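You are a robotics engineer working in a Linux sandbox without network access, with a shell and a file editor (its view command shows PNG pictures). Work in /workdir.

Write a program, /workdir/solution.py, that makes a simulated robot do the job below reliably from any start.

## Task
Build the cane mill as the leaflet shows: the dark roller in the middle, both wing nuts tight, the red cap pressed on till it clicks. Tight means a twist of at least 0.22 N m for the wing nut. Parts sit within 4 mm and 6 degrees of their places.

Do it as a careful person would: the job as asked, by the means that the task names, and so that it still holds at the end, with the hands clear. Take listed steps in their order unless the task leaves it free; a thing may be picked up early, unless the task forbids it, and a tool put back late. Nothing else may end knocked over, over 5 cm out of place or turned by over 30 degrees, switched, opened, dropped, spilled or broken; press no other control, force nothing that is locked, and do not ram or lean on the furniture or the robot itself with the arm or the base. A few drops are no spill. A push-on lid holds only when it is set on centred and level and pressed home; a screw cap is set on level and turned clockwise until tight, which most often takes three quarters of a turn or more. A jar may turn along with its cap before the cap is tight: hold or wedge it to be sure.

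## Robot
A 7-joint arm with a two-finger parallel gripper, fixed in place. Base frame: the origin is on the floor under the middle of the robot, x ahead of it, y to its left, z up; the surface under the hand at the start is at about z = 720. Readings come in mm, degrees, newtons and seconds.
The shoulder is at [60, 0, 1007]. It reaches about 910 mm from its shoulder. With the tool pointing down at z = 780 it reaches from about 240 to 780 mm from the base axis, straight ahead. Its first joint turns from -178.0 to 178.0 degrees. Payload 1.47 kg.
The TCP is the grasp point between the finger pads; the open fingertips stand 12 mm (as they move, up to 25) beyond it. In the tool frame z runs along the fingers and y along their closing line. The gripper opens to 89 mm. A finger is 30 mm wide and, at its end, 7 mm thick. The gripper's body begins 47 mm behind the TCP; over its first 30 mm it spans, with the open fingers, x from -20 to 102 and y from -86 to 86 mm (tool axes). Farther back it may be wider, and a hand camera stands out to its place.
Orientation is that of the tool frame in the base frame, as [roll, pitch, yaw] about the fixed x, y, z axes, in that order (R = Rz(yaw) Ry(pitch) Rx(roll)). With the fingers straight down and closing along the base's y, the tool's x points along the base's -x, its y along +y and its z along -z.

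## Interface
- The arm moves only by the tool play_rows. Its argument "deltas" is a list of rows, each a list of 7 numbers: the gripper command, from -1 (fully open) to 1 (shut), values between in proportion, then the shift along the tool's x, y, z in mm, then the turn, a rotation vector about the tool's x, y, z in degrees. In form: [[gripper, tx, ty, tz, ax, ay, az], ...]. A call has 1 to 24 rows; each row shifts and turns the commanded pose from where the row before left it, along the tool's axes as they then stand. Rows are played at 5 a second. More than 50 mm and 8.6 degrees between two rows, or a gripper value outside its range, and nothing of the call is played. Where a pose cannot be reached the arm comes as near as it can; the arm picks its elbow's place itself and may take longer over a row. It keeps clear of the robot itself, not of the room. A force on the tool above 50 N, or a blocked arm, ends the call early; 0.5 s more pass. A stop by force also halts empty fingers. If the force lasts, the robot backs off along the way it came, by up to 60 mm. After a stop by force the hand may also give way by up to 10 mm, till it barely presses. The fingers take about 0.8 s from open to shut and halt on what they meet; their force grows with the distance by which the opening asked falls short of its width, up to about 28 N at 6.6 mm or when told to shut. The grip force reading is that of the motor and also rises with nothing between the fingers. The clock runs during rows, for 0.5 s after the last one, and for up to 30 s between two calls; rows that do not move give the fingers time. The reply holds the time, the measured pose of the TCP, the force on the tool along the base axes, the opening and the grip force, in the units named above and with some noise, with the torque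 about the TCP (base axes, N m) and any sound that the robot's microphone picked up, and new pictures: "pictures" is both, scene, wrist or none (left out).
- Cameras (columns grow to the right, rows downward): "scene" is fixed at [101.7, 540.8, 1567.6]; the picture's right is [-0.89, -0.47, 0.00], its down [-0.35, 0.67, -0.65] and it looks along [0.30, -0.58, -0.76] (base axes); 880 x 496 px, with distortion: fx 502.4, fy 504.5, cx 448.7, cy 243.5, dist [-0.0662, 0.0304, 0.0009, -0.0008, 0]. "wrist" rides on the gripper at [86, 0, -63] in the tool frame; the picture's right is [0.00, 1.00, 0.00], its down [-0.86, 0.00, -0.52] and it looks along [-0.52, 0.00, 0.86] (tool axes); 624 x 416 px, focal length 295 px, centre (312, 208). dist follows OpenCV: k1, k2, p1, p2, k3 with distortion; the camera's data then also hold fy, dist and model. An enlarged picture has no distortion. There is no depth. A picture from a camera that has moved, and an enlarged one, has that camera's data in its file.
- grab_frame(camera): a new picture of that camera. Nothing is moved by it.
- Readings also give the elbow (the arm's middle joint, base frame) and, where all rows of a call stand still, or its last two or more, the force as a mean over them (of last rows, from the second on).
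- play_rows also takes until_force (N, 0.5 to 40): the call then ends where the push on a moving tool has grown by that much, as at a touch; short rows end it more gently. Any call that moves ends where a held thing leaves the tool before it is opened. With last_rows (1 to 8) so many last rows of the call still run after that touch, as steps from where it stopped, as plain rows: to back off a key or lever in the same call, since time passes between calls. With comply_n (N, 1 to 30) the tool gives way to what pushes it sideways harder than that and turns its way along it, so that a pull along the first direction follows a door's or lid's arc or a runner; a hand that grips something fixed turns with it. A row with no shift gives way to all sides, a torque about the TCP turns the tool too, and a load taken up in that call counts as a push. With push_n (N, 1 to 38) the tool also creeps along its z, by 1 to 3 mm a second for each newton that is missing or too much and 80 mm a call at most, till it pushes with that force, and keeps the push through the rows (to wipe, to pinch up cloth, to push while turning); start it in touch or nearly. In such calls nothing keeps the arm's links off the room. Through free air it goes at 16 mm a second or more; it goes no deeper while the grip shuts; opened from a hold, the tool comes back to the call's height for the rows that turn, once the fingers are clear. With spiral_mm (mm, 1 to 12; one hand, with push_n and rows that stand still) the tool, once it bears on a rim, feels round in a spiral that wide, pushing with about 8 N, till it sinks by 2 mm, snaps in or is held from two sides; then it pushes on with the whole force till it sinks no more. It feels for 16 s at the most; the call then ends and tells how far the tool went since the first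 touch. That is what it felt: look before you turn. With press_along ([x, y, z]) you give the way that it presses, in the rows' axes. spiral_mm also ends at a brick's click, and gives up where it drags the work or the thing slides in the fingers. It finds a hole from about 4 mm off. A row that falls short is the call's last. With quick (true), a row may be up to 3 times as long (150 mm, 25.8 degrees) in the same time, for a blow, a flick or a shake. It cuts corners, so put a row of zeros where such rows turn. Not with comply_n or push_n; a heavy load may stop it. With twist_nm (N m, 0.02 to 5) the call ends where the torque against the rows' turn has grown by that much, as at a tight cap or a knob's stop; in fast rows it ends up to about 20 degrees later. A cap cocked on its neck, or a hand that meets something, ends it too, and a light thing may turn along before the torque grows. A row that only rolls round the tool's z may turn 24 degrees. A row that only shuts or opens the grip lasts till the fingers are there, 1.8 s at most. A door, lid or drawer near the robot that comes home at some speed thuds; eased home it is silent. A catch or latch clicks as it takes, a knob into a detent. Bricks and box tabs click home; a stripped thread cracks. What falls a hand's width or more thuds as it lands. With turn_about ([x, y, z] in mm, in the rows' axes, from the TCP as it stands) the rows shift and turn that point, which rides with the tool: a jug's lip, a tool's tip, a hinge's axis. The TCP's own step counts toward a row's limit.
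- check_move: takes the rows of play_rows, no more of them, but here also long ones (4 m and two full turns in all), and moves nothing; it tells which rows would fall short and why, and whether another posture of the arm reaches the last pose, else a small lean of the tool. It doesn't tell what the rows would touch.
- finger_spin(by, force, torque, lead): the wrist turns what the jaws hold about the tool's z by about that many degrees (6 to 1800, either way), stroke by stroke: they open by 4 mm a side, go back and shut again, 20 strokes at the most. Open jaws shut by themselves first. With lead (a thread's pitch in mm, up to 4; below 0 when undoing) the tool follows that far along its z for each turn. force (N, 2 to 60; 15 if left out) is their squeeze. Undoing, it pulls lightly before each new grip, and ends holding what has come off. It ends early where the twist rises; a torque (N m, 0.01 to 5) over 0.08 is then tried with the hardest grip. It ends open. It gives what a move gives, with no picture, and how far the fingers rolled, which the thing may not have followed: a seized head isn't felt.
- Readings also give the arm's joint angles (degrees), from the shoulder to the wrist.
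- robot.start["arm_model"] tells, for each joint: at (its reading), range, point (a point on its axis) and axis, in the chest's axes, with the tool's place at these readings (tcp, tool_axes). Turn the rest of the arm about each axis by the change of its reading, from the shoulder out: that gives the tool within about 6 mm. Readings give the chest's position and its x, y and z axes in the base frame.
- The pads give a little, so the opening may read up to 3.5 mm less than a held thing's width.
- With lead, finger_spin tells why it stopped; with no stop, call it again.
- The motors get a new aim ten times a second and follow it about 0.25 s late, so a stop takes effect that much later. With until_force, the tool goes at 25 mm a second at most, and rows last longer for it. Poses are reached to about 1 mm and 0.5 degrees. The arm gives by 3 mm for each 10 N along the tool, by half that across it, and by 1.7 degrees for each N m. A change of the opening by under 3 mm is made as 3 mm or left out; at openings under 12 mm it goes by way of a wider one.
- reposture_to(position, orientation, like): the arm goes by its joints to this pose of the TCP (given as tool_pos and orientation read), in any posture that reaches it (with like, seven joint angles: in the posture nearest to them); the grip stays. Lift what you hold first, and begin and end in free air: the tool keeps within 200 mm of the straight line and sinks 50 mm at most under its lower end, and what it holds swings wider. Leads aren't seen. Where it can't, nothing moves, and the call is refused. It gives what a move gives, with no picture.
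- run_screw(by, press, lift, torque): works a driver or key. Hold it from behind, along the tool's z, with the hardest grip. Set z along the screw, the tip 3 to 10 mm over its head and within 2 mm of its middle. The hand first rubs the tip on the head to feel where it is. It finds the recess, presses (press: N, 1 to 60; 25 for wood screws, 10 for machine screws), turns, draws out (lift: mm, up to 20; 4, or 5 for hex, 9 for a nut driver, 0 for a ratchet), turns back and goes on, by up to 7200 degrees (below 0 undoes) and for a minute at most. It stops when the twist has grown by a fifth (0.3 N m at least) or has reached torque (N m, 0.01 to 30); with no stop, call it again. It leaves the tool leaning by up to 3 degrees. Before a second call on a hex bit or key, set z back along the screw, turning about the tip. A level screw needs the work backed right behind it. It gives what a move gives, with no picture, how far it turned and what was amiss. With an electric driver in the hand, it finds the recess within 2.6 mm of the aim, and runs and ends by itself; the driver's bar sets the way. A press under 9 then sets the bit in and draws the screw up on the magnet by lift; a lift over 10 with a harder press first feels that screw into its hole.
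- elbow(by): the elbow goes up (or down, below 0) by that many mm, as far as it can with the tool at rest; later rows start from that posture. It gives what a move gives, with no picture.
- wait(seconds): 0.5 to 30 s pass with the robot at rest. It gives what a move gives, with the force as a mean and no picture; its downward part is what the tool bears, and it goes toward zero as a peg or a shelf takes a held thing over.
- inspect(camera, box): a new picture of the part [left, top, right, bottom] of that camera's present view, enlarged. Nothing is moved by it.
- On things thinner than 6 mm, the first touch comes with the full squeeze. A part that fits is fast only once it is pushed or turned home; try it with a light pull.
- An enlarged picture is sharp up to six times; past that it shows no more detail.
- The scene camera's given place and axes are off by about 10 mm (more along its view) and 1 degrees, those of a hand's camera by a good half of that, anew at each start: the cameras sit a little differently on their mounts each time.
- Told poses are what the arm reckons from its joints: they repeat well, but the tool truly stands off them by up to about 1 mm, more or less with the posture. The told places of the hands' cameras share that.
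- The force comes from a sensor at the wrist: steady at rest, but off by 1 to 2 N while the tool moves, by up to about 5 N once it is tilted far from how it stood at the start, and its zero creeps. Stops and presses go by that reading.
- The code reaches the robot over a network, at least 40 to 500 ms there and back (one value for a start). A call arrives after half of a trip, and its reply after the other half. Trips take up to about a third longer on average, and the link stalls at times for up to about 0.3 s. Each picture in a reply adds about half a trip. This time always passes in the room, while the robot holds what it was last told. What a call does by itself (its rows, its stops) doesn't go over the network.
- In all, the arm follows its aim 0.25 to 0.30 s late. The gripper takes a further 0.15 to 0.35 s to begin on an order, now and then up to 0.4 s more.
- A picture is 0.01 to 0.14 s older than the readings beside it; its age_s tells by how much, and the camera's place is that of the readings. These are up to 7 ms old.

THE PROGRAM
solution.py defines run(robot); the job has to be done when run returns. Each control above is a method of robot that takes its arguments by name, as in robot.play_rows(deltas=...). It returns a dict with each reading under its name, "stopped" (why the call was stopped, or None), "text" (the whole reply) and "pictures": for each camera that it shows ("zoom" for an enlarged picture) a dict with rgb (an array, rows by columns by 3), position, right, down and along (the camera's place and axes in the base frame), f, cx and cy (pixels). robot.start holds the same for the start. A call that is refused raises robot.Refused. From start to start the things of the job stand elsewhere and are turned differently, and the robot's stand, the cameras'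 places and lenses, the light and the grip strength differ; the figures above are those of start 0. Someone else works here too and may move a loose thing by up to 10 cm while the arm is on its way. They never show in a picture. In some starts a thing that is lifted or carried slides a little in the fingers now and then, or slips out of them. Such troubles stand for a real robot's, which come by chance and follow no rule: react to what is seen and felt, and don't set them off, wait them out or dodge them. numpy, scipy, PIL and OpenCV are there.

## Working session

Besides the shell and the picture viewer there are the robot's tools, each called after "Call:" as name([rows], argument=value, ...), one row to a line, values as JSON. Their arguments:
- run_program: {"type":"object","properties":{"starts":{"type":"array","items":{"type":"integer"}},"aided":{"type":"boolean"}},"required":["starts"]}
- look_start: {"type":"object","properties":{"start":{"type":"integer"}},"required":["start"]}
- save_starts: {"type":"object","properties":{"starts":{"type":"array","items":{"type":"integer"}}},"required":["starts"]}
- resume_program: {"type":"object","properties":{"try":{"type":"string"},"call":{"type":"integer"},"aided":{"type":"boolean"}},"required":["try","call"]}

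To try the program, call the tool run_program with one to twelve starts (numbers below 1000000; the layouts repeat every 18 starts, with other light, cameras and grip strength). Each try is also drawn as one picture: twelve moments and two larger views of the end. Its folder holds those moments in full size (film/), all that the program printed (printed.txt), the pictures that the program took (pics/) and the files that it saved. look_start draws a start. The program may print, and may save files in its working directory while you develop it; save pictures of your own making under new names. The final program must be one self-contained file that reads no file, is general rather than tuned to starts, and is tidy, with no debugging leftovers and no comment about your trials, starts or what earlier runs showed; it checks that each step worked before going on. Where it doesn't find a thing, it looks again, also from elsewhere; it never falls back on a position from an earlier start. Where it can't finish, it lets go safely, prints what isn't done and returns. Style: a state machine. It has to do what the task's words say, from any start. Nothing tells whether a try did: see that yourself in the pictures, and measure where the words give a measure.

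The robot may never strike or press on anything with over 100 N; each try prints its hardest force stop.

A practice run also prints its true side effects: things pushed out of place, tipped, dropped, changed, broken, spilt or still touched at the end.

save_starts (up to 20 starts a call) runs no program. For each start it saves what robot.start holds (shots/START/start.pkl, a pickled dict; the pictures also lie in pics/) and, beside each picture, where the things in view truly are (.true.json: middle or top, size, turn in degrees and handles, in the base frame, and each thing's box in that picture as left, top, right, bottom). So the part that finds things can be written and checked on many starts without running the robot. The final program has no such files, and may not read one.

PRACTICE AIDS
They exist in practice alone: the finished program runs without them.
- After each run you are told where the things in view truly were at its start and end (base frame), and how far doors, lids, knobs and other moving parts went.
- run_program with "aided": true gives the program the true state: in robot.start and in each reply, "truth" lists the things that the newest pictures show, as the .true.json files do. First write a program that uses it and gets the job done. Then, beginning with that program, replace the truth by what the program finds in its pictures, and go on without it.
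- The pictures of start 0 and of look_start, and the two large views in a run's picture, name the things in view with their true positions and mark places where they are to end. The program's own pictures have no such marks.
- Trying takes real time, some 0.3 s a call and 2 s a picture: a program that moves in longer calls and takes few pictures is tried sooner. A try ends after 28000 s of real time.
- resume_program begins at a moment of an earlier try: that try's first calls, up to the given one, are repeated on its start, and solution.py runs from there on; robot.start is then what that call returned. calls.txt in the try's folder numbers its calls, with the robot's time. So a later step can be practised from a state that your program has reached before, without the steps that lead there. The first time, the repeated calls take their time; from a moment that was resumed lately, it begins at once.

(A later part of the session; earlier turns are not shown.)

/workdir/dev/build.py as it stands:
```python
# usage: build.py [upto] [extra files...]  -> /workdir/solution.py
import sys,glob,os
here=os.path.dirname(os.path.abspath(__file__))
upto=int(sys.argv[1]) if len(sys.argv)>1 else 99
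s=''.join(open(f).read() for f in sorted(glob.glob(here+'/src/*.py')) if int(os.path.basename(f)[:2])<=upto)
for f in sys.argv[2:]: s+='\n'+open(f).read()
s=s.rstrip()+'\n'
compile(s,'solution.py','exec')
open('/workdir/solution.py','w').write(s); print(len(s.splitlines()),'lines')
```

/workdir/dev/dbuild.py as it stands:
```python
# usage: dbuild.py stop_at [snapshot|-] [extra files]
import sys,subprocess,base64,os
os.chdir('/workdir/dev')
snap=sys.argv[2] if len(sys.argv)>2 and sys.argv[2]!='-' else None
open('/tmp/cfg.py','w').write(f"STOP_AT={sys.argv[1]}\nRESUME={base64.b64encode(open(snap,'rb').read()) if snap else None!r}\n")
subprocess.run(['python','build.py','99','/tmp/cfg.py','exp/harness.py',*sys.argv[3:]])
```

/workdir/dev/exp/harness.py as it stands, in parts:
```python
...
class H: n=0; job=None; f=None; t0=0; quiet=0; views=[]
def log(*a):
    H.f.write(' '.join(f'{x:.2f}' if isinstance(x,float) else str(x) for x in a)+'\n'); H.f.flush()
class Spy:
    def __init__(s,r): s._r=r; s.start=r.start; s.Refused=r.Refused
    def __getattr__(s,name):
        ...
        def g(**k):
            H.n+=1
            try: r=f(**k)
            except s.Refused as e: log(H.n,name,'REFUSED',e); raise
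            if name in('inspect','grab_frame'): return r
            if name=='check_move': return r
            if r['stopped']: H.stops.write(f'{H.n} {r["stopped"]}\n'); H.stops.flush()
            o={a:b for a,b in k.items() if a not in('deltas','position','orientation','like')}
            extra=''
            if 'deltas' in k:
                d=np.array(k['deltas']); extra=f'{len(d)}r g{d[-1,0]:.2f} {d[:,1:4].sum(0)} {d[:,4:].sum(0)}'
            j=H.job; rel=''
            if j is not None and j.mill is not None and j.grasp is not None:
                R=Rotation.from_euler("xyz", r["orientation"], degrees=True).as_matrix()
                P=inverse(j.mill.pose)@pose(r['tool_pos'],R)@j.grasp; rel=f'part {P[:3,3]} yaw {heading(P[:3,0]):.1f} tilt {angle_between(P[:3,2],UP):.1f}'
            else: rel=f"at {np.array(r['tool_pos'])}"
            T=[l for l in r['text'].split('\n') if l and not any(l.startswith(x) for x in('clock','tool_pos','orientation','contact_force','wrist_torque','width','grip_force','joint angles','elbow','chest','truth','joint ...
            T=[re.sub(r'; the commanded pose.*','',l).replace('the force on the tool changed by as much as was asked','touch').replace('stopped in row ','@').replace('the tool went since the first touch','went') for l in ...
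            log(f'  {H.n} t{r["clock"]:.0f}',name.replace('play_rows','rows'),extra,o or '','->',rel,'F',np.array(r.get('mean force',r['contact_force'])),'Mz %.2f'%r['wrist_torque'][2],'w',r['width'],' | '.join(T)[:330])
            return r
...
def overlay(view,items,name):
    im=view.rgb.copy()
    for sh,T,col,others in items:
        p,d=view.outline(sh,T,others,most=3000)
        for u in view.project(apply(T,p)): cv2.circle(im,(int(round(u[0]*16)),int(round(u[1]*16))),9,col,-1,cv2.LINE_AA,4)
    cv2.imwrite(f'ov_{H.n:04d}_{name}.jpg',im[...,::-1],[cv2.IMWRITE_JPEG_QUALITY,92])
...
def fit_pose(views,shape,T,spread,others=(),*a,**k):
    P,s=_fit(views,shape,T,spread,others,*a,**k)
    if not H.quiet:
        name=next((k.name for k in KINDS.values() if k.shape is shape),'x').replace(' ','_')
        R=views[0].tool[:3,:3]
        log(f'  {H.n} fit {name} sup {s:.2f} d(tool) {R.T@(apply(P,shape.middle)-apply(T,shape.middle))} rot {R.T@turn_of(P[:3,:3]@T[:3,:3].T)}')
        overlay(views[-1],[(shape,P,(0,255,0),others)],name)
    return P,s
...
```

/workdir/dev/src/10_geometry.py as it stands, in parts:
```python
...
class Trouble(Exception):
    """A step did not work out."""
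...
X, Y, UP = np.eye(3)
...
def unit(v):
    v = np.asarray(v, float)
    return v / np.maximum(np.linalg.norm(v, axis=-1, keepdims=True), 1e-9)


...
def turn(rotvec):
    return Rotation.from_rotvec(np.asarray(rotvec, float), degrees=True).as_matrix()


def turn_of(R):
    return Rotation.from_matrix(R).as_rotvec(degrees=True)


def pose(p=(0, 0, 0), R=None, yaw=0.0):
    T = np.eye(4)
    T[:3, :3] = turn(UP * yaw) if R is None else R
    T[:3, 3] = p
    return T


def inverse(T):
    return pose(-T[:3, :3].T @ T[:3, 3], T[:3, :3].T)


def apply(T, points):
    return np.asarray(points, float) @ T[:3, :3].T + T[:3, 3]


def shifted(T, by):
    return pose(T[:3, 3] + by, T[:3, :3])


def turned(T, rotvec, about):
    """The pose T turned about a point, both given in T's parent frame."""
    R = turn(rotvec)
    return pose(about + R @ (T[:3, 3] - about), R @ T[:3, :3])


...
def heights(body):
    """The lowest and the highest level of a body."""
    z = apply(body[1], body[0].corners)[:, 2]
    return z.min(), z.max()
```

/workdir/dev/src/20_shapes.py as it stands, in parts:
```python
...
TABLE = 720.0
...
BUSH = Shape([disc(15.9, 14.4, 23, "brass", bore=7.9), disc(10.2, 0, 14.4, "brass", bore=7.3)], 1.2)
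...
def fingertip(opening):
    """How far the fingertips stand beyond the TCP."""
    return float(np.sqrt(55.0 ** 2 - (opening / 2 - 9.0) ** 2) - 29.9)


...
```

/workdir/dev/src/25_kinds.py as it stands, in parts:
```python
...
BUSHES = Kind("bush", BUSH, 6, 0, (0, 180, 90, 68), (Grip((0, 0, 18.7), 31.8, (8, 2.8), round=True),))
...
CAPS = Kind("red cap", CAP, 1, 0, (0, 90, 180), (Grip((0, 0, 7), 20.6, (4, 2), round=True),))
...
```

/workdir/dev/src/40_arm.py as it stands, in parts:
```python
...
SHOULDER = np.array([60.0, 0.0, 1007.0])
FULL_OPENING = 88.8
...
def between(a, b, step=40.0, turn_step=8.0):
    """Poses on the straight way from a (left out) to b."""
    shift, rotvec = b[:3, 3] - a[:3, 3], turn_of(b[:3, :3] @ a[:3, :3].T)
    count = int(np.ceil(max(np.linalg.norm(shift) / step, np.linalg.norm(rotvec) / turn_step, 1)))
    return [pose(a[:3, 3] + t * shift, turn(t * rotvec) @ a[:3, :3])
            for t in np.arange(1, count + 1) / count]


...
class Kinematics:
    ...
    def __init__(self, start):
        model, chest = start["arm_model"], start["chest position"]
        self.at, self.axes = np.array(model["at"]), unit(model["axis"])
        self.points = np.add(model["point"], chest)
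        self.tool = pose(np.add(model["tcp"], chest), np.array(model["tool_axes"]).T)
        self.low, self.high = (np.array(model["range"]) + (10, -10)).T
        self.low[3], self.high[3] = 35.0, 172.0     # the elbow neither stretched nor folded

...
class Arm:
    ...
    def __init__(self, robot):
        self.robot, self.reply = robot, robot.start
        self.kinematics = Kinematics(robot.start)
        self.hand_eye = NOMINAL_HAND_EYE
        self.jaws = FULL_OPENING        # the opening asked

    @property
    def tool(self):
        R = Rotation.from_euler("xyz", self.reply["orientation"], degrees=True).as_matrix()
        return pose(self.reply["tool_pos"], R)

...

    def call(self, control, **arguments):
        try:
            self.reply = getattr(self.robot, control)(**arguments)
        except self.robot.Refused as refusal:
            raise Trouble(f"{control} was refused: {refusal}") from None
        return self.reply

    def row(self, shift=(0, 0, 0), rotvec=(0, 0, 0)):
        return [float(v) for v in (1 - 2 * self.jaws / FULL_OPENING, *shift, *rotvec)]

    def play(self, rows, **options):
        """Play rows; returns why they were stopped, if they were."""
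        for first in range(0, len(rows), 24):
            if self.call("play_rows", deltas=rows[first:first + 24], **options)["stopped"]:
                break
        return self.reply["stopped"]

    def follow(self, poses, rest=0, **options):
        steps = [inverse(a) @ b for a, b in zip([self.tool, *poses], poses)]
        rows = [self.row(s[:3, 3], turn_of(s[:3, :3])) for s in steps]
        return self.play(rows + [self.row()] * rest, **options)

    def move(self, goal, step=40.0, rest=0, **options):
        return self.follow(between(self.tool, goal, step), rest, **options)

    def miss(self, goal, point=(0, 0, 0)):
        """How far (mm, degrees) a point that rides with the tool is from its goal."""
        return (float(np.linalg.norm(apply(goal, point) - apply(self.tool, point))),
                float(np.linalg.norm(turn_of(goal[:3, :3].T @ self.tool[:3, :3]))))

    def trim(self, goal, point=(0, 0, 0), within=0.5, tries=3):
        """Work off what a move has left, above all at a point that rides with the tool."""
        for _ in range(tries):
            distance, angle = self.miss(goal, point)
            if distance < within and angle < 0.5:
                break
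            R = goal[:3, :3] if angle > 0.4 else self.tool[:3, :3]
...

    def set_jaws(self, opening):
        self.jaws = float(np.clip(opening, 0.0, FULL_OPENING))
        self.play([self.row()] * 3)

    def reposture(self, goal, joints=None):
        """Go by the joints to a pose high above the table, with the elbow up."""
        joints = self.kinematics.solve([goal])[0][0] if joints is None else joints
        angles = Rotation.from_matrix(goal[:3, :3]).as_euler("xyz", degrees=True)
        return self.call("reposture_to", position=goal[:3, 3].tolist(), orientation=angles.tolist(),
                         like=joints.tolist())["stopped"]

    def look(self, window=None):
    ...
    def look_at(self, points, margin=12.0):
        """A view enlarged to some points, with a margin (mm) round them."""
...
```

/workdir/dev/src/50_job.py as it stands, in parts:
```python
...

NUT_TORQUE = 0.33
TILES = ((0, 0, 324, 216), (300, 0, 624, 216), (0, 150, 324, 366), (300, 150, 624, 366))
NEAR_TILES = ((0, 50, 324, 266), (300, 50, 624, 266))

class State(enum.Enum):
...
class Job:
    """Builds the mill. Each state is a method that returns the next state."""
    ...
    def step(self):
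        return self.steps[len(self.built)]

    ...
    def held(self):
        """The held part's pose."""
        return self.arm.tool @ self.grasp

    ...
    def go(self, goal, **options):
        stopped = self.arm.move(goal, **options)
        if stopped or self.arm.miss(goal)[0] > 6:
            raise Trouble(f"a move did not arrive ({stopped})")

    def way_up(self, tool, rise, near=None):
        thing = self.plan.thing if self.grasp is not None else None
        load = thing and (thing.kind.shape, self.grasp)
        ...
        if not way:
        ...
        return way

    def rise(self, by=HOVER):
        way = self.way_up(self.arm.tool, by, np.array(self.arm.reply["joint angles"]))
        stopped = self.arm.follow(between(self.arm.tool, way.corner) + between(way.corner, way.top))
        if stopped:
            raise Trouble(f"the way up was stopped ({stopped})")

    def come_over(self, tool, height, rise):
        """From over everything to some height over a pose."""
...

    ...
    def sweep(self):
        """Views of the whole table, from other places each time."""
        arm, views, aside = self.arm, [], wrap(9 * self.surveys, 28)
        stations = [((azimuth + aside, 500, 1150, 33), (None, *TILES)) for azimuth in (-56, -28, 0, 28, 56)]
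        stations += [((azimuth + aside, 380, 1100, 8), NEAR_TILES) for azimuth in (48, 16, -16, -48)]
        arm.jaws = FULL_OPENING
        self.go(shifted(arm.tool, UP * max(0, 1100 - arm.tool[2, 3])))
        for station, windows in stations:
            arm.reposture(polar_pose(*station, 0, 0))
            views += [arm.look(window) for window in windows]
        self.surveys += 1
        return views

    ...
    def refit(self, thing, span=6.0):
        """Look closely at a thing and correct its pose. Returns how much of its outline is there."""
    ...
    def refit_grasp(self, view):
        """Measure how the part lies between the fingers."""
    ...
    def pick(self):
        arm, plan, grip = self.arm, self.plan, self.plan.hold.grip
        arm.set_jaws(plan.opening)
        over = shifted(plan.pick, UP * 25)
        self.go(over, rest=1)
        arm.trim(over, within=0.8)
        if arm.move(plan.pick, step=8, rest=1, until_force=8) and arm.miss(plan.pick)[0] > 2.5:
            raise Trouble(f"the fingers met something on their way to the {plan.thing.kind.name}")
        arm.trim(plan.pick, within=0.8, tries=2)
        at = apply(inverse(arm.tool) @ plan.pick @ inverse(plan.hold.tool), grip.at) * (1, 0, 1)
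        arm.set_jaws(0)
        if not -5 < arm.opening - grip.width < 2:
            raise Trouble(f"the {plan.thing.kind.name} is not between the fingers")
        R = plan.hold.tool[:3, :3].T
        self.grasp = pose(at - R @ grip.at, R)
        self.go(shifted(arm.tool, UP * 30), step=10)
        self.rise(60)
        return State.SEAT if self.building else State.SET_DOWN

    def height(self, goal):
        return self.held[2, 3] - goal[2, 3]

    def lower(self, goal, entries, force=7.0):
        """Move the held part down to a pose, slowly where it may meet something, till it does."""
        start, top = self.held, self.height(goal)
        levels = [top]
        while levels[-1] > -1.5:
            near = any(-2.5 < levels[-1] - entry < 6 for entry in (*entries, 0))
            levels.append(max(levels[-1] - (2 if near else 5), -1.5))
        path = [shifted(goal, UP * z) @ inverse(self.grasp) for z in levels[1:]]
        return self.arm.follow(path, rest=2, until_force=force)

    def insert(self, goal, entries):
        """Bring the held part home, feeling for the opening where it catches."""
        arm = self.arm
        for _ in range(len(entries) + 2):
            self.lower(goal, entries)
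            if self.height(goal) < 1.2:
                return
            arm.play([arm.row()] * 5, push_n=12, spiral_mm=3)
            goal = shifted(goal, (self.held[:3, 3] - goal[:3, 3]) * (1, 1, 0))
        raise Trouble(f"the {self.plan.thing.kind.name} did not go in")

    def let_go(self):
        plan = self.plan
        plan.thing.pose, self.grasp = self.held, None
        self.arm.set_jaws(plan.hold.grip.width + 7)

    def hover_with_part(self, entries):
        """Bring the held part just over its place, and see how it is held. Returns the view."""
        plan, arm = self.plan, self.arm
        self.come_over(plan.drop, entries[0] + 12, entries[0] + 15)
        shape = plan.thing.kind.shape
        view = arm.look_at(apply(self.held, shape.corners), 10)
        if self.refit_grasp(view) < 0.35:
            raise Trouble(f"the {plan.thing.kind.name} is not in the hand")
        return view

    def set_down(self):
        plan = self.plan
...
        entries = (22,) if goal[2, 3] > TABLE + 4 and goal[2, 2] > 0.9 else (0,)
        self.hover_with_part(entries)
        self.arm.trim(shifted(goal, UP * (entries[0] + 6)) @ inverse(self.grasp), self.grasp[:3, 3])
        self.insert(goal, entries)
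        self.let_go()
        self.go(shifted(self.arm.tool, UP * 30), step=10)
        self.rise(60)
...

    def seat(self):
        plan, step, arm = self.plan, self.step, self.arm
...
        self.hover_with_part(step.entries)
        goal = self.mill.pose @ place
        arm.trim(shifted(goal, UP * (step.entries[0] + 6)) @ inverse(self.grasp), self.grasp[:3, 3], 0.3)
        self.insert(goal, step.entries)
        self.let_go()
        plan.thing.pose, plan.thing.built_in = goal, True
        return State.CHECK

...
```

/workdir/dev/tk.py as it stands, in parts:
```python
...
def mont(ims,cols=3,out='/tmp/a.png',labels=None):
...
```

```bash
cd /workdir/dev; python - <<'E'
p='src/40_arm.py'; s=open(p).read()
s=s.replace("self.low[3], self.high[3] = 35.0, 172.0     # the elbow neither stretched nor folded",
"self.low[[1, 3]], self.high[3] = (-45.0, 33.0), 179.0   # not far back, stretched or folded")
a=s.index("    def call(self, control"); b=s.index("    def set_jaws")
s=s[:a]+'''    def call(self, control, **arguments):
        try:
            self.reply = getattr(self.robot, control)(**arguments)
        except self.robot.Refused as refusal:
            raise Trouble(f"{control} was refused: {refusal}") from None
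        return self.reply["stopped"]

    def row(self, step=np.eye(4)):
        return [float(v) for v in (1 - 2 * self.jaws / FULL_OPENING, *step[:3, 3], *turn_of(step[:3, :3]))]

    def follow(self, poses, rest=0, **options):
        """Move through poses and rest for some rows; returns why it was stopped, if it was."""
        poses = [*poses, *[(poses or [self.aim])[-1]] * rest]
        for first in range(0, len(poses), 24):
            path = [self.aim, *poses[first:first + 24]]
            rows = [self.row(inverse(a) @ b) for a, b in zip(path, path[1:])]
            stopped = self.call("play_rows", deltas=rows, **options)
            self.aim = path[-1]
            if stopped and "row's line" in stopped:
                fine = [T for a, b in zip(path, path[1:]) for T in between(a, b, 0.5, 0.5)]
                self.aim = min(fine, key=lambda T: sum(self.miss(T)))
            elif stopped or "push_n" in options or "comply_n" in options:
                self.aim = self.tool
            if stopped:
                return stopped
        return None

    def move(self, goal, step=40.0, rest=0, **options):
        return self.follow(between(self.aim, goal, step), rest, **options)

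    def miss(self, goal):
        """How far (mm, degrees) the tool is from a pose."""
        return (float(np.linalg.norm(goal[:3, 3] - self.tool[:3, 3])),
                float(np.linalg.norm(turn_of(goal[:3, :3].T @ self.tool[:3, :3]))))

'''+s[b:]
s=s.replace("        self.play([self.row()] * 3)\n","        self.follow([], rest=3)\n")
s=s.replace('''        return self.call("reposture_to", position=goal[:3, 3].tolist(), orientation=angles.tolist(),
                         like=joints.tolist())["stopped"]
''','''        stopped = self.call("reposture_to", position=goal[:3, 3].tolist(), orientation=angles.tolist(),
                            like=joints.tolist())
        self.aim = self.tool if stopped else goal
        return stopped
''')
s=s.replace("        self.jaws = FULL_OPENING        # the opening asked\n","        self.aim, self.jaws = self.tool, FULL_OPENING       # the pose and the opening asked\n")
open(p,'w').write(s)

p='src/50_job.py'; s=open(p).read()
s=s.replace("between(self.arm.tool, way.corner)","between(self.arm.aim, way.corner)").replace("self.way_up(self.arm.tool, by","self.way_up(self.arm.aim, by")
s=s.replace("shifted(arm.tool, UP","shifted(arm.aim, UP").replace("shifted(self.arm.tool, UP","shifted(self.arm.aim, UP")
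s=s.replace('''        over = shifted(plan.pick, UP * 25)
        self.go(over, rest=1)
        arm.trim(over, within=0.8)
        if arm.move(plan.pick, step=8, rest=1, until_force=8) and''','''        self.go(shifted(plan.pick, UP * 40))
        if arm.move(plan.pick, step=8, rest=1, until_force=8) and''')
s=s.replace("        arm.trim(plan.pick, within=0.8, tries=2)\n","")
s=s.replace("        self.arm.trim(shifted(goal, UP * (entries[0] + 6)) @ inverse(self.grasp), self.grasp[:3, 3])\n","        self.go(shifted(goal, UP * (entries[0] + 7)) @ inverse(self.grasp))\n")
s=s.replace("        arm.trim(shifted(goal, UP * (step.entries[0] + 6)) @ inverse(self.grasp), self.grasp[:3, 3], 0.3)\n","        self.go(shifted(goal, UP * (step.entries[0] + 7)) @ inverse(self.grasp))\n")
a=s.index("        for _ in range(len(entries) + 2):"); b=s.index("    def let_go")
s=s[:a]+'''        for _ in range(len(entries) + 1):
            self.lower(goal, entries)
            caught = self.height(goal)
            for options in ({"push_n": 12}, {"push_n": 20}, {"push_n": 12, "spiral_mm": 2.5}):
                if 1.2 < self.height(goal) > caught - 2.5:
                    arm.follow([], rest=6, **options)
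            if self.height(goal) < 1.2:
                return
            goal = shifted(goal, (self.held[:3, 3] - goal[:3, 3]) * (1, 1, 0))
        raise Trouble(f"the {self.plan.thing.kind.name} did not go in")

'''+s[b:]
s=s.replace("        start, top = self.held, self.height(goal)\n        levels = [top]\n","        levels = [self.height(goal)]\n")
open(p,'w').write(s)
p='exp/harness.py'; s=open(p).read()
s=s.replace("""            else: rel=f"at {np.array(r['tool_pos'])}\"""","""            else: rel=f"at {np.array(r['tool_pos'])}\"
            if j is not None and 'deltas' in k and not r['stopped'] and 'push_n' not in k:
                A=j.arm.aim
                for x in k['deltas']: A=A@pose(x[1:4],turn(x[4:]))
                rel+=f" e{np.array(r['tool_pos'])-A[:3,3]}\"""")
s=s.replace("extra=f'{len(d)}r g{d[-1,0]:.2f} {d[:,1:4].sum(0)} {d[:,4:].sum(0)}'","extra=f'{len(d)}r z{d[:,3].sum():.0f}'")
s=s.replace("    H.f.write(' '.join(f'{x:.2f}' if isinstance(x,float) else str(x) for x in a)+'\\n')","    H.f.write(re.sub(r'(?<=[^ ]) +',' ',' '.join(f'{x:.2f}' if isinstance(x,float) else str(x) for x in a)).replace('[ ','[').replace(' ]',']').replace(\"'\",'').replace('until_force','uf')+'\\n')")
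open(p,'w').write(s)
E
python dbuild.py 7 ../runs/012_start0/snap_84.pkl
```

```text
1681 lines
```

Call:
resume_program(try="012_start0", call=84)

```text
start 0: the program ran to its end; ended at 166 s after 19 calls; force stops 0; side effects: none; picture: runs/014_start0/film.png
truly, at the start (base frame, mm): pale roller middle [516.0, 271.0, 786.0], turned 123.0 degrees; brass bush middle [480.0, 371.0, 731.0], turned 58.0 degrees; brass bush middle [491.0, 115.0, 731.0], turned 29.0 degrees; brass bush middle [407.0, 152.0, 731.0], turned 77.0 degrees; black pillar middle [373.0, -313.0, 757.0], turned 19.0 degrees; brass bush middle [347.0, 184.0, 731.0], turned -88.0 degrees; brass bush middle [466.0, 187.0, 731.0], turned 78.0 degrees; brass bush middle [411.0, 220.0, 731.0], turned -63.0 degrees; dark king roller middle [695.0, 15.0, 798.0], turned -158.0 degrees; red head beam middle [459.0, -288.0, 726.0], turned -99.0 degrees; yellow gear middle [683.0, -197.0, 731.0], turned 127.0 degrees; yellow gear middle [366.0, -419.0, 731.0], turned -114.0 degrees; black pillar middle [552.0, -520.0, 757.0], turned -103.0 degrees; yellow gear middle [467.0, -525.0, 731.0], turned 37.0 degrees; mill crank middle [344.0, -206.0, 751.0], turned 36.0 degrees; juice strainer middle [440.0, 26.0, 744.0], turned -116.0 degrees
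truly, at the end (base frame, mm): pale roller middle [516.0, 271.0, 786.0], turned 123.0 degrees; brass bush middle [480.0, 371.0, 731.0], turned 58.0 degrees; brass bush middle [491.0, 115.0, 731.0], turned 29.0 degrees; brass bush middle [580.0, -80.0, 769.0], turned 29.0 degrees; black pillar middle [373.0, -313.0, 757.0], turned 19.0 degrees; brass bush middle [347.0, 184.0, 731.0], turned -88.0 degrees; brass bush middle [466.0, 187.0, 731.0], turned 78.0 degrees; brass bush middle [411.0, 220.0, 731.0], turned -63.0 degrees; dark king roller middle [695.0, 15.0, 798.0], turned -158.0 degrees; red head beam middle [459.0, -288.0, 726.0], turned -99.0 degrees; yellow gear middle [366.0, -419.0, 731.0], turned -114.0 degrees; black pillar middle [552.0, -520.0, 757.0], turned -103.0 degrees; yellow gear middle [467.0, -525.0, 731.0], turned 37.0 degrees; mill crank middle [344.0, -206.0, 751.0], turned 36.0 degrees; juice strainer middle [531.0, -81.0, 765.0], turned 90.0 degrees; pale roller middle [620.0, 225.0, 793.0], turned -90.0 degrees
ENDED Trouble('a move did not arrive (None)')
built 1 calls 103 real 48s
```

```bash
cd /workdir/runs/014*; cat > /workdir/dev/seats.sh <<'E'
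#!/bin/bash
# print only the seating parts of a log
awk '/\] (SEAT|SET_DOWN|TIGHTEN|PRESS)/{p=1} /\] (CHECK|CHOOSE|LOCATE)/{p=0} /TROUBLE|Traceback|Error/{print;next} /reposture/{next} p||/fit /||/plan /{print}' $1 | cut -c1-${2:-200}
E
chmod +x /workdir/dev/seats.sh; /workdir/dev/seats.sh log.txt | head -70
```

```text
  plan bush [407.8 152.5 731.5]@0 build=True g0 hc2.1 c3.3 lean 0/0 spin -4/21 to [581.3 -79.6 790.2]
  87 fit bush sup 0.85 d(tool) [-0.1 -0.1 0.] rot [-0. 0.1 0.5]
93 [25s] SEAT middle lower bush
  95 t153 rows 8r z169 -> part [0.1 0.5 55.7] yaw 150.0 tilt 0.1 e[-0. 0.6 -0.6] F [0.5 0. -1.] Mz 0.00 w 31.90 
  96 fit bush sup 0.88 d(tool) [-0.7 0.3 -0.1] rot [-0. -0.8 0.4]
  97 t154 rows 1r z5 -> part [-0.2 0.7 50.6] yaw 150.1 tilt 0.2 e[-0.1 0.6 -0.4] F [0.4 0.1 -0.4] Mz 0.00 w 31.90 
  98 t156 rows 11r z23 {uf: 7.0} -> part [0.2 -0.1 42.5] yaw 150.1 tilt 0.2 F [0.6 -0.7 0.] Mz -0.01 w 31.90 @6: touch
  99 t158 rows 6r z0 {push_n: 12} -> part [0.2 -0.1 42.4] yaw 150.1 tilt 0.2 F [-4.4 -0.6 10.6] Mz -0.02 w 31.90 
  100 t160 rows 6r z0 {push_n: 20} -> part [1.1 -1.6 37.7] yaw 149.8 tilt 0.2 F [-6.7 -1.1 15.5] Mz -0.04 w 31.60 
  101 t162 rows 6r z10 {uf: 7.0} -> part [2.7 -1.8 30.] yaw 149.8 tilt 0.2 e[1.4 -0.1 1.9] F [-4.4 -1.4 16.2] Mz -0.13 w 30.80 
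  102 t164 rows 3r z0 -> at [584. -81.1 790.2] e[1.4 -0.1 1.9] F [0.2 0. -0.1] Mz 0.00 w 38.90 
103 TROUBLE in check: a move did not arrive (None)
```

```bash
cd /workdir/runs/014*; ls . film | tr '\n' ' '; tail -3 log.txt | cut -c1-200; cat > /workdir/dev/exp/e1.py <<'E'
def EXPERIMENT(j):
    arm=j.arm; j.plan=None
    M=j.mill.pose; P=M@pose((0,0,37.5))
    arm.move(shifted(arm.aim,UP*50))
    T=arm.aim
    v=arm.look_at(apply(P,BUSH.corners)); fit_pose([v],BUSH,P,(1,1,1,5,5,0),[j.mill.body])
    arm.move(turned(T,UP*90,P[:3,3]))
    v2=arm.look_at(apply(P,BUSH.corners)); Q,_=fit_pose([v,v2],BUSH,P,(1,1,1,5,5,0),[j.mill.body]); log((inverse(M)@Q)[:3,3])
    arm.set_jaws(0)
    top=pose(apply(M,(0,0,60.5+fingertip(0)+5)),T[:3,:3]); arm.move(top)
    arm.move(shifted(top,-UP*10),step=2,until_force=4,rest=2)
    for f in (5,10,15,20,25,30,36):
        arm.follow([],rest=8,push_n=f); log('   bush z',arm.tool[2,3]-fingertip(0)-720-23)
    arm.move(shifted(arm.aim,UP*50)); arm.set_jaws(88)
    v=arm.look_at(apply(P,BUSH.corners)); Q,_=fit_pose([v],BUSH,M@pose((0,0,30)),(.3,.3,5,5,5,0),[j.mill.body],4); log((inverse(M)@Q)[:3,3])
E
cd /workdir/dev; python dbuild.py 7 ../runs/012_start0/snap_84.pkl exp/e1.py
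```

```text
.: calls.txt film film.png log.txt ov_0087_bush.jpg ov_0096_bush.jpg pics printed.txt snap_84.pkl solution.py stops.txt  film: 00_127s.png 01_127s.png 02_136s.png 03_136s.png 04_144s.png 05_144s.png 06_153s.png 07_153s.png 08_162s.png 09_162s.png 10_166s.png 11_166s.png   103 t165 rows 2r z-29 -> at [581.6 -78.9 808.4] e[-1. 2.1 -9.3] F [0.1 -0.1 0.] Mz 0.01 w 38.90 
103 TROUBLE in check: a move did not arrive (None)

1697 lines
```

Call:
resume_program(try="014_start0", call=102)

```text
start 0: the program ran to its end; ended at 196 s after 17 calls; force stops 0; side effects: none; picture: runs/015_start0/film.png
truly, at the start (base frame, mm): pale roller middle [516.0, 271.0, 786.0], turned 123.0 degrees; brass bush middle [480.0, 371.0, 731.0], turned 58.0 degrees; brass bush middle [491.0, 115.0, 731.0], turned 29.0 degrees; brass bush middle [407.0, 152.0, 731.0], turned 77.0 degrees; black pillar middle [373.0, -313.0, 757.0], turned 19.0 degrees; brass bush middle [347.0, 184.0, 731.0], turned -88.0 degrees; brass bush middle [466.0, 187.0, 731.0], turned 78.0 degrees; brass bush middle [411.0, 220.0, 731.0], turned -63.0 degrees; dark king roller middle [695.0, 15.0, 798.0], turned -158.0 degrees; red head beam middle [459.0, -288.0, 726.0], turned -99.0 degrees; yellow gear middle [683.0, -197.0, 731.0], turned 127.0 degrees; yellow gear middle [366.0, -419.0, 731.0], turned -114.0 degrees; black pillar middle [552.0, -520.0, 757.0], turned -103.0 degrees; yellow gear middle [467.0, -525.0, 731.0], turned 37.0 degrees; mill crank middle [344.0, -206.0, 751.0], turned 36.0 degrees; juice strainer middle [440.0, 26.0, 744.0], turned -116.0 degrees
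truly, at the end (base frame, mm): pale roller middle [516.0, 271.0, 786.0], turned 123.0 degrees; brass bush middle [480.0, 371.0, 731.0], turned 58.0 degrees; brass bush middle [491.0, 115.0, 731.0], turned 29.0 degrees; brass bush middle [580.0, -81.0, 761.0], turned 45.0 degrees; black pillar middle [373.0, -313.0, 757.0], turned 19.0 degrees; brass bush middle [347.0, 184.0, 731.0], turned -88.0 degrees; brass bush middle [466.0, 187.0, 731.0], turned 78.0 degrees; brass bush middle [411.0, 220.0, 731.0], turned -63.0 degrees; dark king roller middle [695.0, 15.0, 798.0], turned -158.0 degrees; red head beam middle [459.0, -288.0, 726.0], turned -99.0 degrees; yellow gear middle [366.0, -419.0, 731.0], turned -114.0 degrees; black pillar middle [552.0, -520.0, 757.0], turned -103.0 degrees; yellow gear middle [467.0, -525.0, 731.0], turned 37.0 degrees; mill crank middle [344.0, -206.0, 751.0], turned 36.0 degrees; juice strainer middle [531.0, -81.0, 765.0], turned 90.0 degrees; pale roller middle [620.0, 225.0, 793.0], turned -90.0 degrees
built 1 calls 101 real 64s
```

```bash
cd /workdir/runs/015*; cut -c1-200 log.txt; cat > /workdir/dev/m.py <<'E'
import sys,glob; sys.path.insert(0,'/workdir/dev'); import tk,cv2,os
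fs=[f for a in sys.argv[2:] for f in sorted(glob.glob(a))]; cols=int(sys.argv[1])
sc=1 if cols<=2 else 2/cols
tk.mont([cv2.resize(cv2.imread(f)[...,::-1],None,fx=sc,fy=sc,interpolation=cv2.INTER_AREA) for f in fs],cols,labels=[os.path.basename(f) for f in fs])
E
python /workdir/dev/m.py 3 'ov*'
```

```text
  85 t166 rows 2r z-50 -> at [581.2 -79.2 827.8] e[-2.8 2. -12.3] F [0.2 0.2 -0.7] Mz 0.00 w 29.70 
  86 fit bush sup 0.33 d(tool) [0. -0.1 -0.1] rot [1.9 -0.9 0.]
  87 t170 rows 12r z0 -> at [580.8 -74.7 829.9] e[-2.1 2.2 -10.2] F [0.4 0.2 -0.7] Mz 0.00 w 29.70 
  88 fit bush sup 0.36 d(tool) [-0.1 -0. -0.2] rot [0.1 -2.7 -0.]
[-0.5 0.4 37.7]
  89 t172 rows 3r z0 -> at [580.7 -74.8 829.8] e[-2.2 2.1 -10.3] F [0.3 0.2 -0.7] Mz 0.01 w 29.70 
  90 t175 rows 12r z30 -> at [579.2 -79. 800.] e[-2.1 0.6 -9.9] F [1.1 -2.4 1.1] Mz 0.18 w 29.70 
  91 t176 rows 7r z10 {uf: 4} -> at [579.2 -79. 800.] F [2.1 -2.3 0.1] Mz 0.05 w 29.70 @2: touch
  92 t178 rows 8r z0 {push_n: 5} -> at [579.2 -79. 800.] F [0.1 -2. 4.] Mz -0.01 w 29.70 
   bush z 32.64
  93 t181 rows 8r z0 {push_n: 10} -> at [579.2 -79. 800.] F [-2.6 -1.6 9.] Mz 0.03 w 29.70 
   bush z 32.64
  94 t183 rows 8r z0 {push_n: 15} -> at [579.8 -78.7 799.4] F [-4.5 -1.2 13.4] Mz 0.01 w 29.70 
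   bush z 32.04
  95 t185 rows 8r z0 {push_n: 20} -> at [580. -78.8 799.2] F [-7.7 -0.8 18.8] Mz 0.03 w 29.70 
   bush z 31.84
  96 t188 rows 8r z0 {push_n: 25} -> at [582.2 -79.8 793.] F [-6.1 -1.5 20.5] Mz 0.03 w 29.70 
   bush z 25.64
  97 t190 rows 8r z0 {push_n: 30} -> at [582.8 -80. 790.1] F [-8.5 -1. 28.] Mz 0.04 w 29.70 
   bush z 22.74
  98 t192 rows 8r z0 {push_n: 36} -> at [582.8 -80. 790.1] F [-12.1 -0.4 34.7] Mz 0.02 w 29.70 
   bush z 22.74
  99 t193 rows 2r z-50 -> at [579.6 -77.6 819.8] e[-3.2 2.4 -20.3] F [0.3 0. -0.3] Mz -0.01 w 29.70 
  100 t196 rows 3r z0 -> at [579.6 -78. 819.7] e[-3.2 2. -20.4] F [0.3 0. -0.1] Mz 0.00 w 88.50 
  101 fit bush sup 0.89 d(tool) [0.2 0.6 -0.2] rot [1. -1.5 0.]
[-0.3 -0.3 30.2]
```

View /tmp/a.png

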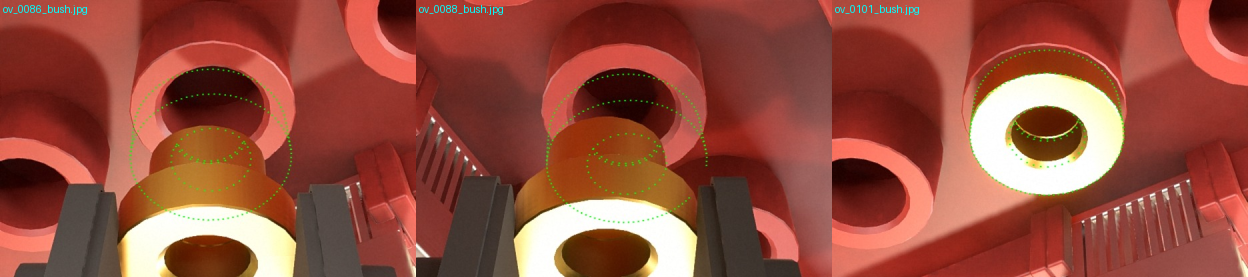

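```bash
cd /workdir/dev; python - <<'E'
p='src/50_job.py'; s=open(p).read()
a=s.index("    def height(self, goal):")
s=s[:a]+'''    def height(self, goal):
        return self.held[2, 3] - goal[2, 3]

    def lower(self, goal, entries, force):
        """Move the held part down to a pose, slowly where it may meet something, till it is resisted."""
        levels, end = [self.height(goal)], -GIVE * force
        while levels[-1] > end:
            near = any(-2.5 < levels[-1] - entry < 6 for entry in entries) or levels[-1] < 6
            levels.append(max(levels[-1] - (2 if near else 5), end))
        path = [shifted(goal, UP * z) @ inverse(self.grasp) for z in levels[1:]]
        return self.arm.follow(path, rest=2, until_force=force)

    def insert(self, goal, entries, enough=1.6):
        """Bring the held part to within some height of its place, feeling for the way where it catches."""
        arm = self.arm
        self.go(shifted(goal, UP * (entries[0] + 7)) @ inverse(self.grasp))
        for _ in range(len(entries) + 1):
            self.lower(goal, entries, 5)
            caught = self.height(goal)
            if caught > 1.6:
                self.lower(goal, entries, 11)
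            if self.height(goal) < enough:
                return
            if self.height(goal) > caught - 2.5:
                arm.follow([], rest=5, push_n=9, spiral_mm=2.5)
                goal = shifted(goal, (self.held[:3, 3] - goal[:3, 3]) * (1, 1, 0))
        raise Trouble(f"the {self.plan.thing.kind.name} did not go in")

    def let_go(self):
        plan = self.plan
        plan.thing.pose, self.grasp = self.held, None
        self.arm.aim[2, 3] = self.arm.aim[2, 3]
        self.arm.set_jaws(plan.hold.grip.width + 7)

    def hover_with_part(self, entries):
        """Bring the held part just over its place, and see how it is held. Returns the view."""
        plan, arm = self.plan, self.arm
        self.come_over(plan.drop, entries[0] + 12, entries[0] + 15)
        shape = plan.thing.kind.shape
        view = arm.look_at(apply(self.held, shape.corners), 10)
        if self.refit_grasp(view) < 0.35:
            raise Trouble(f"the {plan.thing.kind.name} is not in the hand")
        return view

    def set_down(self):
        plan = self.plan
        goal = plan.drop @ inverse(plan.hold.tool)
        entries = (22,) if goal[2, 3] > TABLE + 4 and goal[2, 2] > 0.9 else (0,)
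        self.hover_with_part(entries)
        self.insert(goal, entries)
        self.let_go()
        self.go(shifted(self.arm.aim, UP * 30), step=10)
        self.rise(60)
        return State.CHOOSE

    def seat(self):
        plan, step = self.plan, self.step
        place = inverse(self.mill.pose) @ plan.drop @ inverse(plan.hold.tool)
        self.hover_with_part(step.entries)
        goal = self.mill.pose @ place
        tight = step.kind in (BUSHES, CAPS)
        self.insert(goal, step.entries, step.entries[-1] - 0.7 if tight else 1.6)
        self.let_go()
        plan.thing.pose, plan.thing.built_in = goal, True
        return State.PRESS if tight else State.CHECK

    def press(self):
        """Press a bush or the cap home with the fingertips."""
        arm, thing = self.arm, self.plan.thing
        opening = 17.0 if thing.kind is BUSHES else 0.0
        home = pose((*thing.pose[:2, 3], heights(thing.body)[1] + fingertip(opening)), arm.aim[:3, :3])
        inward = unit((SHOULDER - home[:3, 3]) * (1, 1, 0))
        self.go(shifted(home, UP * (self.step.entries[-1] + 4)), step=15)
        arm.set_jaws(opening)
        for force in (4, 25, 38):
            touch = arm.tool[2, 3] - home[2, 3]
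            depths = np.arange(2, touch + GIVE * force + 3, 2)
            arm.follow([shifted(home, UP * (touch - d) + inward * 0.15 * d * (force > 4)) for d in depths],
                       rest=2, until_force=force)
            if force > 4 and arm.tool[2, 3] - home[2, 3] < 1.2:
                return State.CHECK
        raise Trouble(f"the {thing.kind.name} could not be pressed home")

    def check(self):
        thing = self.plan.thing
        self.go(shifted(self.arm.aim, UP * (self.step.entries[0] + 15)), step=20)
        self.refit(thing)
        self.built.append(thing)
        self.rise(10)
        return State.CHOOSE


def run(robot):
    Job(robot).run()
'''
s=s.replace("        self.arm.aim[2, 3] = self.arm.aim[2, 3]\n","")
s=s.replace("NUT_TORQUE = 0.33\n","NUT_TORQUE = 0.33\nGIVE = 0.6              # mm by which the arm yields to a newton along the tool\n")
open(p,'w').write(s)
E
python dbuild.py 13 ../runs/012_start0/snap_84.pkl
```

```text
1700 lines
```

Call:
resume_program(try="012_start0", call=84)

```text
start 0: the program ran to its end; ended at 171 s after 21 calls; force stops 0; side effects: trio bush2 is still touched; picture: runs/016_start0/film.png
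truly, at the start (base frame, mm): pale roller middle [516.0, 271.0, 786.0], turned 123.0 degrees; brass bush middle [480.0, 371.0, 731.0], turned 58.0 degrees; brass bush middle [491.0, 115.0, 731.0], turned 29.0 degrees; brass bush middle [407.0, 152.0, 731.0], turned 77.0 degrees; black pillar middle [373.0, -313.0, 757.0], turned 19.0 degrees; brass bush middle [347.0, 184.0, 731.0], turned -88.0 degrees; brass bush middle [466.0, 187.0, 731.0], turned 78.0 degrees; brass bush middle [411.0, 220.0, 731.0], turned -63.0 degrees; dark king roller middle [695.0, 15.0, 798.0], turned -158.0 degrees; red head beam middle [459.0, -288.0, 726.0], turned -99.0 degrees; yellow gear middle [683.0, -197.0, 731.0], turned 127.0 degrees; yellow gear middle [366.0, -419.0, 731.0], turned -114.0 degrees; black pillar middle [552.0, -520.0, 757.0], turned -103.0 degrees; yellow gear middle [467.0, -525.0, 731.0], turned 37.0 degrees; mill crank middle [344.0, -206.0, 751.0], turned 36.0 degrees; juice strainer middle [440.0, 26.0, 744.0], turned -116.0 degrees
truly, at the end (base frame, mm): pale roller middle [516.0, 271.0, 786.0], turned 123.0 degrees; brass bush middle [480.0, 371.0, 731.0], turned 58.0 degrees; brass bush middle [491.0, 115.0, 731.0], turned 29.0 degrees; brass bush middle [580.0, -80.0, 762.0], turned 20.0 degrees; black pillar middle [373.0, -313.0, 757.0], turned 19.0 degrees; brass bush middle [347.0, 184.0, 731.0], turned -88.0 degrees; brass bush middle [466.0, 187.0, 731.0], turned 78.0 degrees; brass bush middle [411.0, 220.0, 731.0], turned -63.0 degrees; dark king roller middle [695.0, 15.0, 798.0], turned -158.0 degrees; red head beam middle [459.0, -288.0, 726.0], turned -99.0 degrees; yellow gear middle [366.0, -419.0, 731.0], turned -114.0 degrees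; black pillar middle [552.0, -520.0, 757.0], turned -103.0 degrees; yellow gear middle [467.0, -525.0, 731.0], turned 37.0 degrees; mill crank middle [344.0, -206.0, 751.0], turned 36.0 degrees; juice strainer middle [531.0, -81.0, 765.0], turned 90.0 degrees; pale roller middle [620.0, 225.0, 793.0], turned -90.0 degrees
ENDED Trouble('the bush could not be pressed home')
built 1 calls 105 real 62s
```

```bash
cd /workdir/runs/016*; /workdir/dev/seats.sh log.txt | grep -vE "rows [0-9]+r z-?[0-9]+ -> " | cut -c1-150 | head -90
```

```text
  plan bush [407.8 152.5 731.5]@0 build=True g0 hc2.1 c3.3 lean 0/0 spin -4/21 to [581.3 -79.6 790.2]
  87 fit bush sup 0.84 d(tool) [-0.2 -0.2 0.] rot [-0. 0. 0.1]
93 [27s] SEAT middle lower bush
  96 fit bush sup 0.91 d(tool) [-0.6 0.3 -0.4] rot [-0. -1. 0.4]
  98 t156 rows 12r z24 {uf: 5} -> part [0.2 -0. 42.2] yaw 150.0 tilt 0.3 F [0.7 -0.4 0.2] Mz 0.00 w 31.60 @6: touch
  99 t158 rows 11r z19 {uf: 11} -> part [0.2 -0.2 42.] yaw 150.0 tilt 0.2 F [0.4 -0.7 0.4] Mz -0.01 w 31.60 @3: touch
100 [43s] PRESS middle lower bush
  103 t164 rows 13r z22 {uf: 4} -> at [582.2 -79.1 811.3] F [0.1 0. 0.4] Mz 0.00 w 17.10 @6: touch
  104 t167 rows 17r z30 {uf: 25} -> at [581.6 -78.2 804.7] F [0.2 1.4 2.6] Mz 0.01 w 6.40 @13: touch
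  105 t171 rows 18r z32 {uf: 38} -> at [581.1 -79.2 799.6] F [-1.7 0.6 4.4] Mz 0.01 w 16.00 @14: touch
105 TROUBLE in press: the bush could not be pressed home
```

```bash
cd /workdir/runs/016*; ls film; python - <<'E'
from PIL import Image
import glob
im=Image.open('film.png'); print(im.size)
for f in sorted(glob.glob('film/*'))[-3:]: print(f,Image.open(f).size)
w,h=im.size
im.crop((0,int(h*.58),w,h)).save('/tmp/a.png')
E
```

```text
00_127s.png
01_136s.png
02_136s.png
03_144s.png
04_144s.png
05_153s.png
06_153s.png
07_162s.png
08_162s.png
09_171s.png
10_171s.png
11_171s.png
(1280, 1000)
film/09_171s.png (640, 400)
film/10_171s.png (640, 400)
film/11_171s.png (640, 400)
```

View /tmp/a.png

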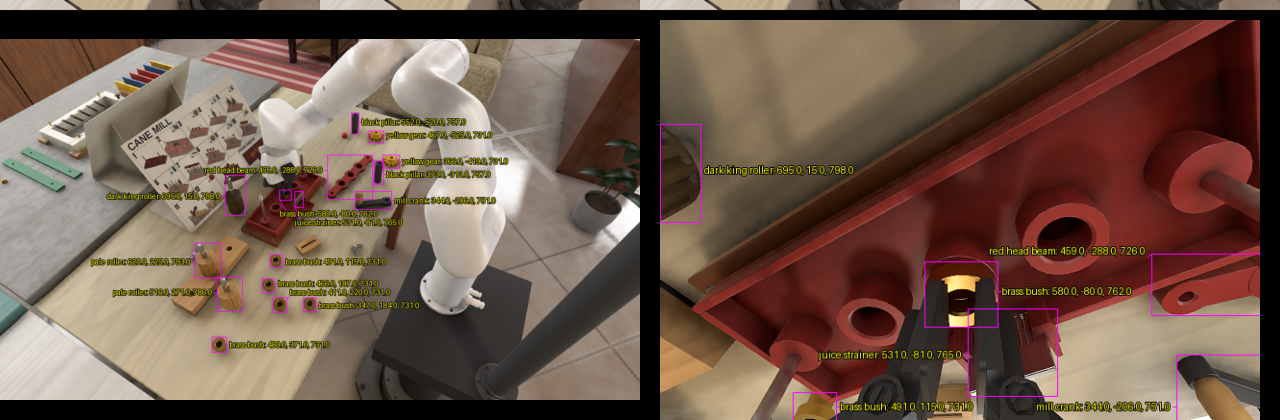

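```bash
cd /workdir/dev; python - <<'E'
p='src/50_job.py'; s=open(p).read()
s=s.replace("opening = 17.0 if thing.kind is BUSHES else 0.0","opening = 16.0 if thing.kind is BUSHES and self.step.on_shaft else 0.0")
s=s.replace("for force in (4, 25, 38):","for force in (4, 30, 40):")
s=s.replace("""            if force > 4 and arm.tool[2, 3] - home[2, 3] < 1.2:
                return State.CHECK
""","""            if force > 4 and arm.tool[2, 3] - home[2, 3] < (1.0 if force < 40 else 2.8):
                return State.CHECK
""")
open(p,'w').write(s)
E
python dbuild.py 13 ../runs/012_start0/snap_84.pkl
```

```text
1700 lines
```

Call:
resume_program(try="012_start0", call=84)

```text
start 0: the program ran to its end; ended at 170 s after 21 calls; force stops 0; side effects: trio bush2 is still touched; picture: runs/017_start0/film.png
truly, at the start (base frame, mm): pale roller middle [516.0, 271.0, 786.0], turned 123.0 degrees; brass bush middle [480.0, 371.0, 731.0], turned 58.0 degrees; brass bush middle [491.0, 115.0, 731.0], turned 29.0 degrees; brass bush middle [407.0, 152.0, 731.0], turned 77.0 degrees; black pillar middle [373.0, -313.0, 757.0], turned 19.0 degrees; brass bush middle [347.0, 184.0, 731.0], turned -88.0 degrees; brass bush middle [466.0, 187.0, 731.0], turned 78.0 degrees; brass bush middle [411.0, 220.0, 731.0], turned -63.0 degrees; dark king roller middle [695.0, 15.0, 798.0], turned -158.0 degrees; red head beam middle [459.0, -288.0, 726.0], turned -99.0 degrees; yellow gear middle [683.0, -197.0, 731.0], turned 127.0 degrees; yellow gear middle [366.0, -419.0, 731.0], turned -114.0 degrees; black pillar middle [552.0, -520.0, 757.0], turned -103.0 degrees; yellow gear middle [467.0, -525.0, 731.0], turned 37.0 degrees; mill crank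 middle [344.0, -206.0, 751.0], turned 36.0 degrees; juice strainer middle [440.0, 26.0, 744.0], turned -116.0 degrees
truly, at the end (base frame, mm): pale roller middle [516.0, 271.0, 786.0], turned 123.0 degrees; brass bush middle [480.0, 371.0, 731.0], turned 58.0 degrees; brass bush middle [491.0, 115.0, 731.0], turned 29.0 degrees; brass bush middle [581.0, -80.0, 773.0], turned 21.0 degrees; black pillar middle [373.0, -313.0, 757.0], turned 19.0 degrees; brass bush middle [347.0, 184.0, 731.0], turned -88.0 degrees; brass bush middle [466.0, 187.0, 731.0], turned 78.0 degrees; brass bush middle [411.0, 220.0, 731.0], turned -63.0 degrees; dark king roller middle [695.0, 15.0, 798.0], turned -158.0 degrees; red head beam middle [459.0, -288.0, 726.0], turned -99.0 degrees; yellow gear middle [366.0, -419.0, 731.0], turned -114.0 degrees; black pillar middle [552.0, -520.0, 757.0], turned -103.0 degrees; yellow gear middle [467.0, -525.0, 731.0], turned 37.0 degrees; mill crank middle [344.0, -206.0, 751.0], turned 36.0 degrees; juice strainer middle [531.0, -81.0, 765.0], turned 90.0 degrees; pale roller middle [620.0, 225.0, 793.0], turned -90.0 degrees
ENDED Trouble('the bush could not be pressed home')
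built 1 calls 105 real 58s
```

```bash
cd /workdir/runs/017*; /workdir/dev/seats.sh log.txt | grep -vE "rows [0-9]+r z-?[0-9]+ -> |plan " | sed -E 's/ t[0-9]+ rows [0-9]+r//; s/ Mz -?0.0[0-9]//' | cut -c1-150 | head -100
```

```text
  87 fit bush sup 0.85 d(tool) [-0.2 -0.1 0.] rot [-0. 0. 0.2]
93 [28s] SEAT middle lower bush
  96 fit bush sup 0.90 d(tool) [-1. 0.3 0.] rot [-0.1 -0.8 0.3]
  98 z24 {uf: 5} -> part [0.4 -0.7 42.7] yaw 149.8 tilt 0.3 F [0.1 -0.1 0.3] w 31.60 @6: touch
  99 z20 {uf: 11} -> part [0.5 -0.8 42.3] yaw 149.7 tilt 0.3 F [0.6 -0.7 -0.5] w 31.60 @3: touch
100 [44s] PRESS middle lower bush
  103 z23 {uf: 4} -> at [581.5 -79.7 810.6] F [0.3 0.4 0.5] w 0.00 @5: touch
  104 z34 {uf: 30} -> at [581.5 -79.9 810.4] F [-0.8 0.1 1.9] w 0.00 @10: touch
  105 z40 {uf: 40} -> at [581. -79.4 810.1] F [-2.1 1. 3.9] w 0.00 @13: touch
105 TROUBLE in press: the bush could not be pressed home
```

```bash
cd /workdir/dev; cat > exp/e1.py <<'E'
def EXPERIMENT(j):
    arm=j.arm; j.plan=None; arm.jaws=0
    M=j.mill.pose; P=M@pose((0,0,42)); T0=arm.aim
    def see():
        arm.move(shifted(T0,UP*40)); arm.set_jaws(60); T=arm.aim
        v=arm.look_at(apply(P,BUSH.corners))
        arm.move(turned(T,UP*90,P[:3,3]),rest=1)
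        v2=arm.look_at(apply(P,BUSH.corners)); Q,_=fit_pose([v2,v],BUSH,P,(1,1,3,5,5,0),[j.mill.body],3); log((inverse(M)@Q)[:3,3],(inverse(M)@Q)[:3,2]*57)
        H.n+=0; overlay(v2,[(BUSH,Q,(0,255,0),[])],'b'); arm.move(T)
    see()
    z=lambda o: arm.tool[2,3]-fingertip(o)-743
    def at(o,h,yaw=0): return turned(pose(apply(M,(0,0,23+h+fingertip(o))),T0[:3,:3]),UP*yaw,P[:3,3])
    arm.set_jaws(20); arm.move(at(20,48))
    arm.move(at(20,36),step=2,until_force=4,rest=2); log('touch',z(20))
    for h in (36,32,28,24,20,16,12,8):
        arm.move(at(20,h),step=2,rest=3); log('  z',z(20))
        if z(20)<30.5 and arm.force[2]>36 or arm.force[2]>42: break
    P=M@pose((0,0,z(20)))
    see()
E
python dbuild.py 7 ../runs/012_start0/snap_84.pkl exp/e1.py
```

```text
1720 lines
```

Call:
resume_program(try="017_start0", call=105)

```text
start 0: the program ran to its end; ended at 213 s after 23 calls; force stops 0; side effects: none; picture: runs/018_start0/film.png
truly, at the start (base frame, mm): pale roller middle [516.0, 271.0, 786.0], turned 123.0 degrees; brass bush middle [480.0, 371.0, 731.0], turned 58.0 degrees; brass bush middle [491.0, 115.0, 731.0], turned 29.0 degrees; brass bush middle [407.0, 152.0, 731.0], turned 77.0 degrees; black pillar middle [373.0, -313.0, 757.0], turned 19.0 degrees; brass bush middle [347.0, 184.0, 731.0], turned -88.0 degrees; brass bush middle [466.0, 187.0, 731.0], turned 78.0 degrees; brass bush middle [411.0, 220.0, 731.0], turned -63.0 degrees; dark king roller middle [695.0, 15.0, 798.0], turned -158.0 degrees; red head beam middle [459.0, -288.0, 726.0], turned -99.0 degrees; yellow gear middle [683.0, -197.0, 731.0], turned 127.0 degrees; yellow gear middle [366.0, -419.0, 731.0], turned -114.0 degrees; black pillar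 middle [552.0, -520.0, 757.0], turned -103.0 degrees; yellow gear middle [467.0, -525.0, 731.0], turned 37.0 degrees; mill crank middle [344.0, -206.0, 751.0], turned 36.0 degrees; juice strainer middle [440.0, 26.0, 744.0], turned -116.0 degrees
truly, at the end (base frame, mm): pale roller middle [516.0, 271.0, 786.0], turned 123.0 degrees; brass bush middle [480.0, 371.0, 731.0], turned 58.0 degrees; brass bush middle [491.0, 115.0, 731.0], turned 29.0 degrees; brass bush middle [580.0, -80.0, 762.0], turned 20.0 degrees; black pillar middle [373.0, -313.0, 757.0], turned 19.0 degrees; brass bush middle [347.0, 184.0, 731.0], turned -88.0 degrees; brass bush middle [466.0, 187.0, 731.0], turned 78.0 degrees; brass bush middle [411.0, 220.0, 731.0], turned -63.0 degrees; dark king roller middle [695.0, 15.0, 798.0], turned -158.0 degrees; red head beam middle [459.0, -288.0, 726.0], turned -99.0 degrees; yellow gear middle [683.0, -197.0, 731.0], turned 127.0 degrees; yellow gear middle [366.0, -419.0, 731.0], turned -114.0 degrees; black pillar middle [552.0, -520.0, 757.0], turned -103.0 degrees; yellow gear middle [467.0, -525.0, 731.0], turned 37.0 degrees; mill crank middle [344.0, -206.0, 751.0], turned 36.0 degrees; juice strainer middle [531.0, -81.0, 765.0], turned 90.0 degrees
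built 1 calls 107 real 63s
```

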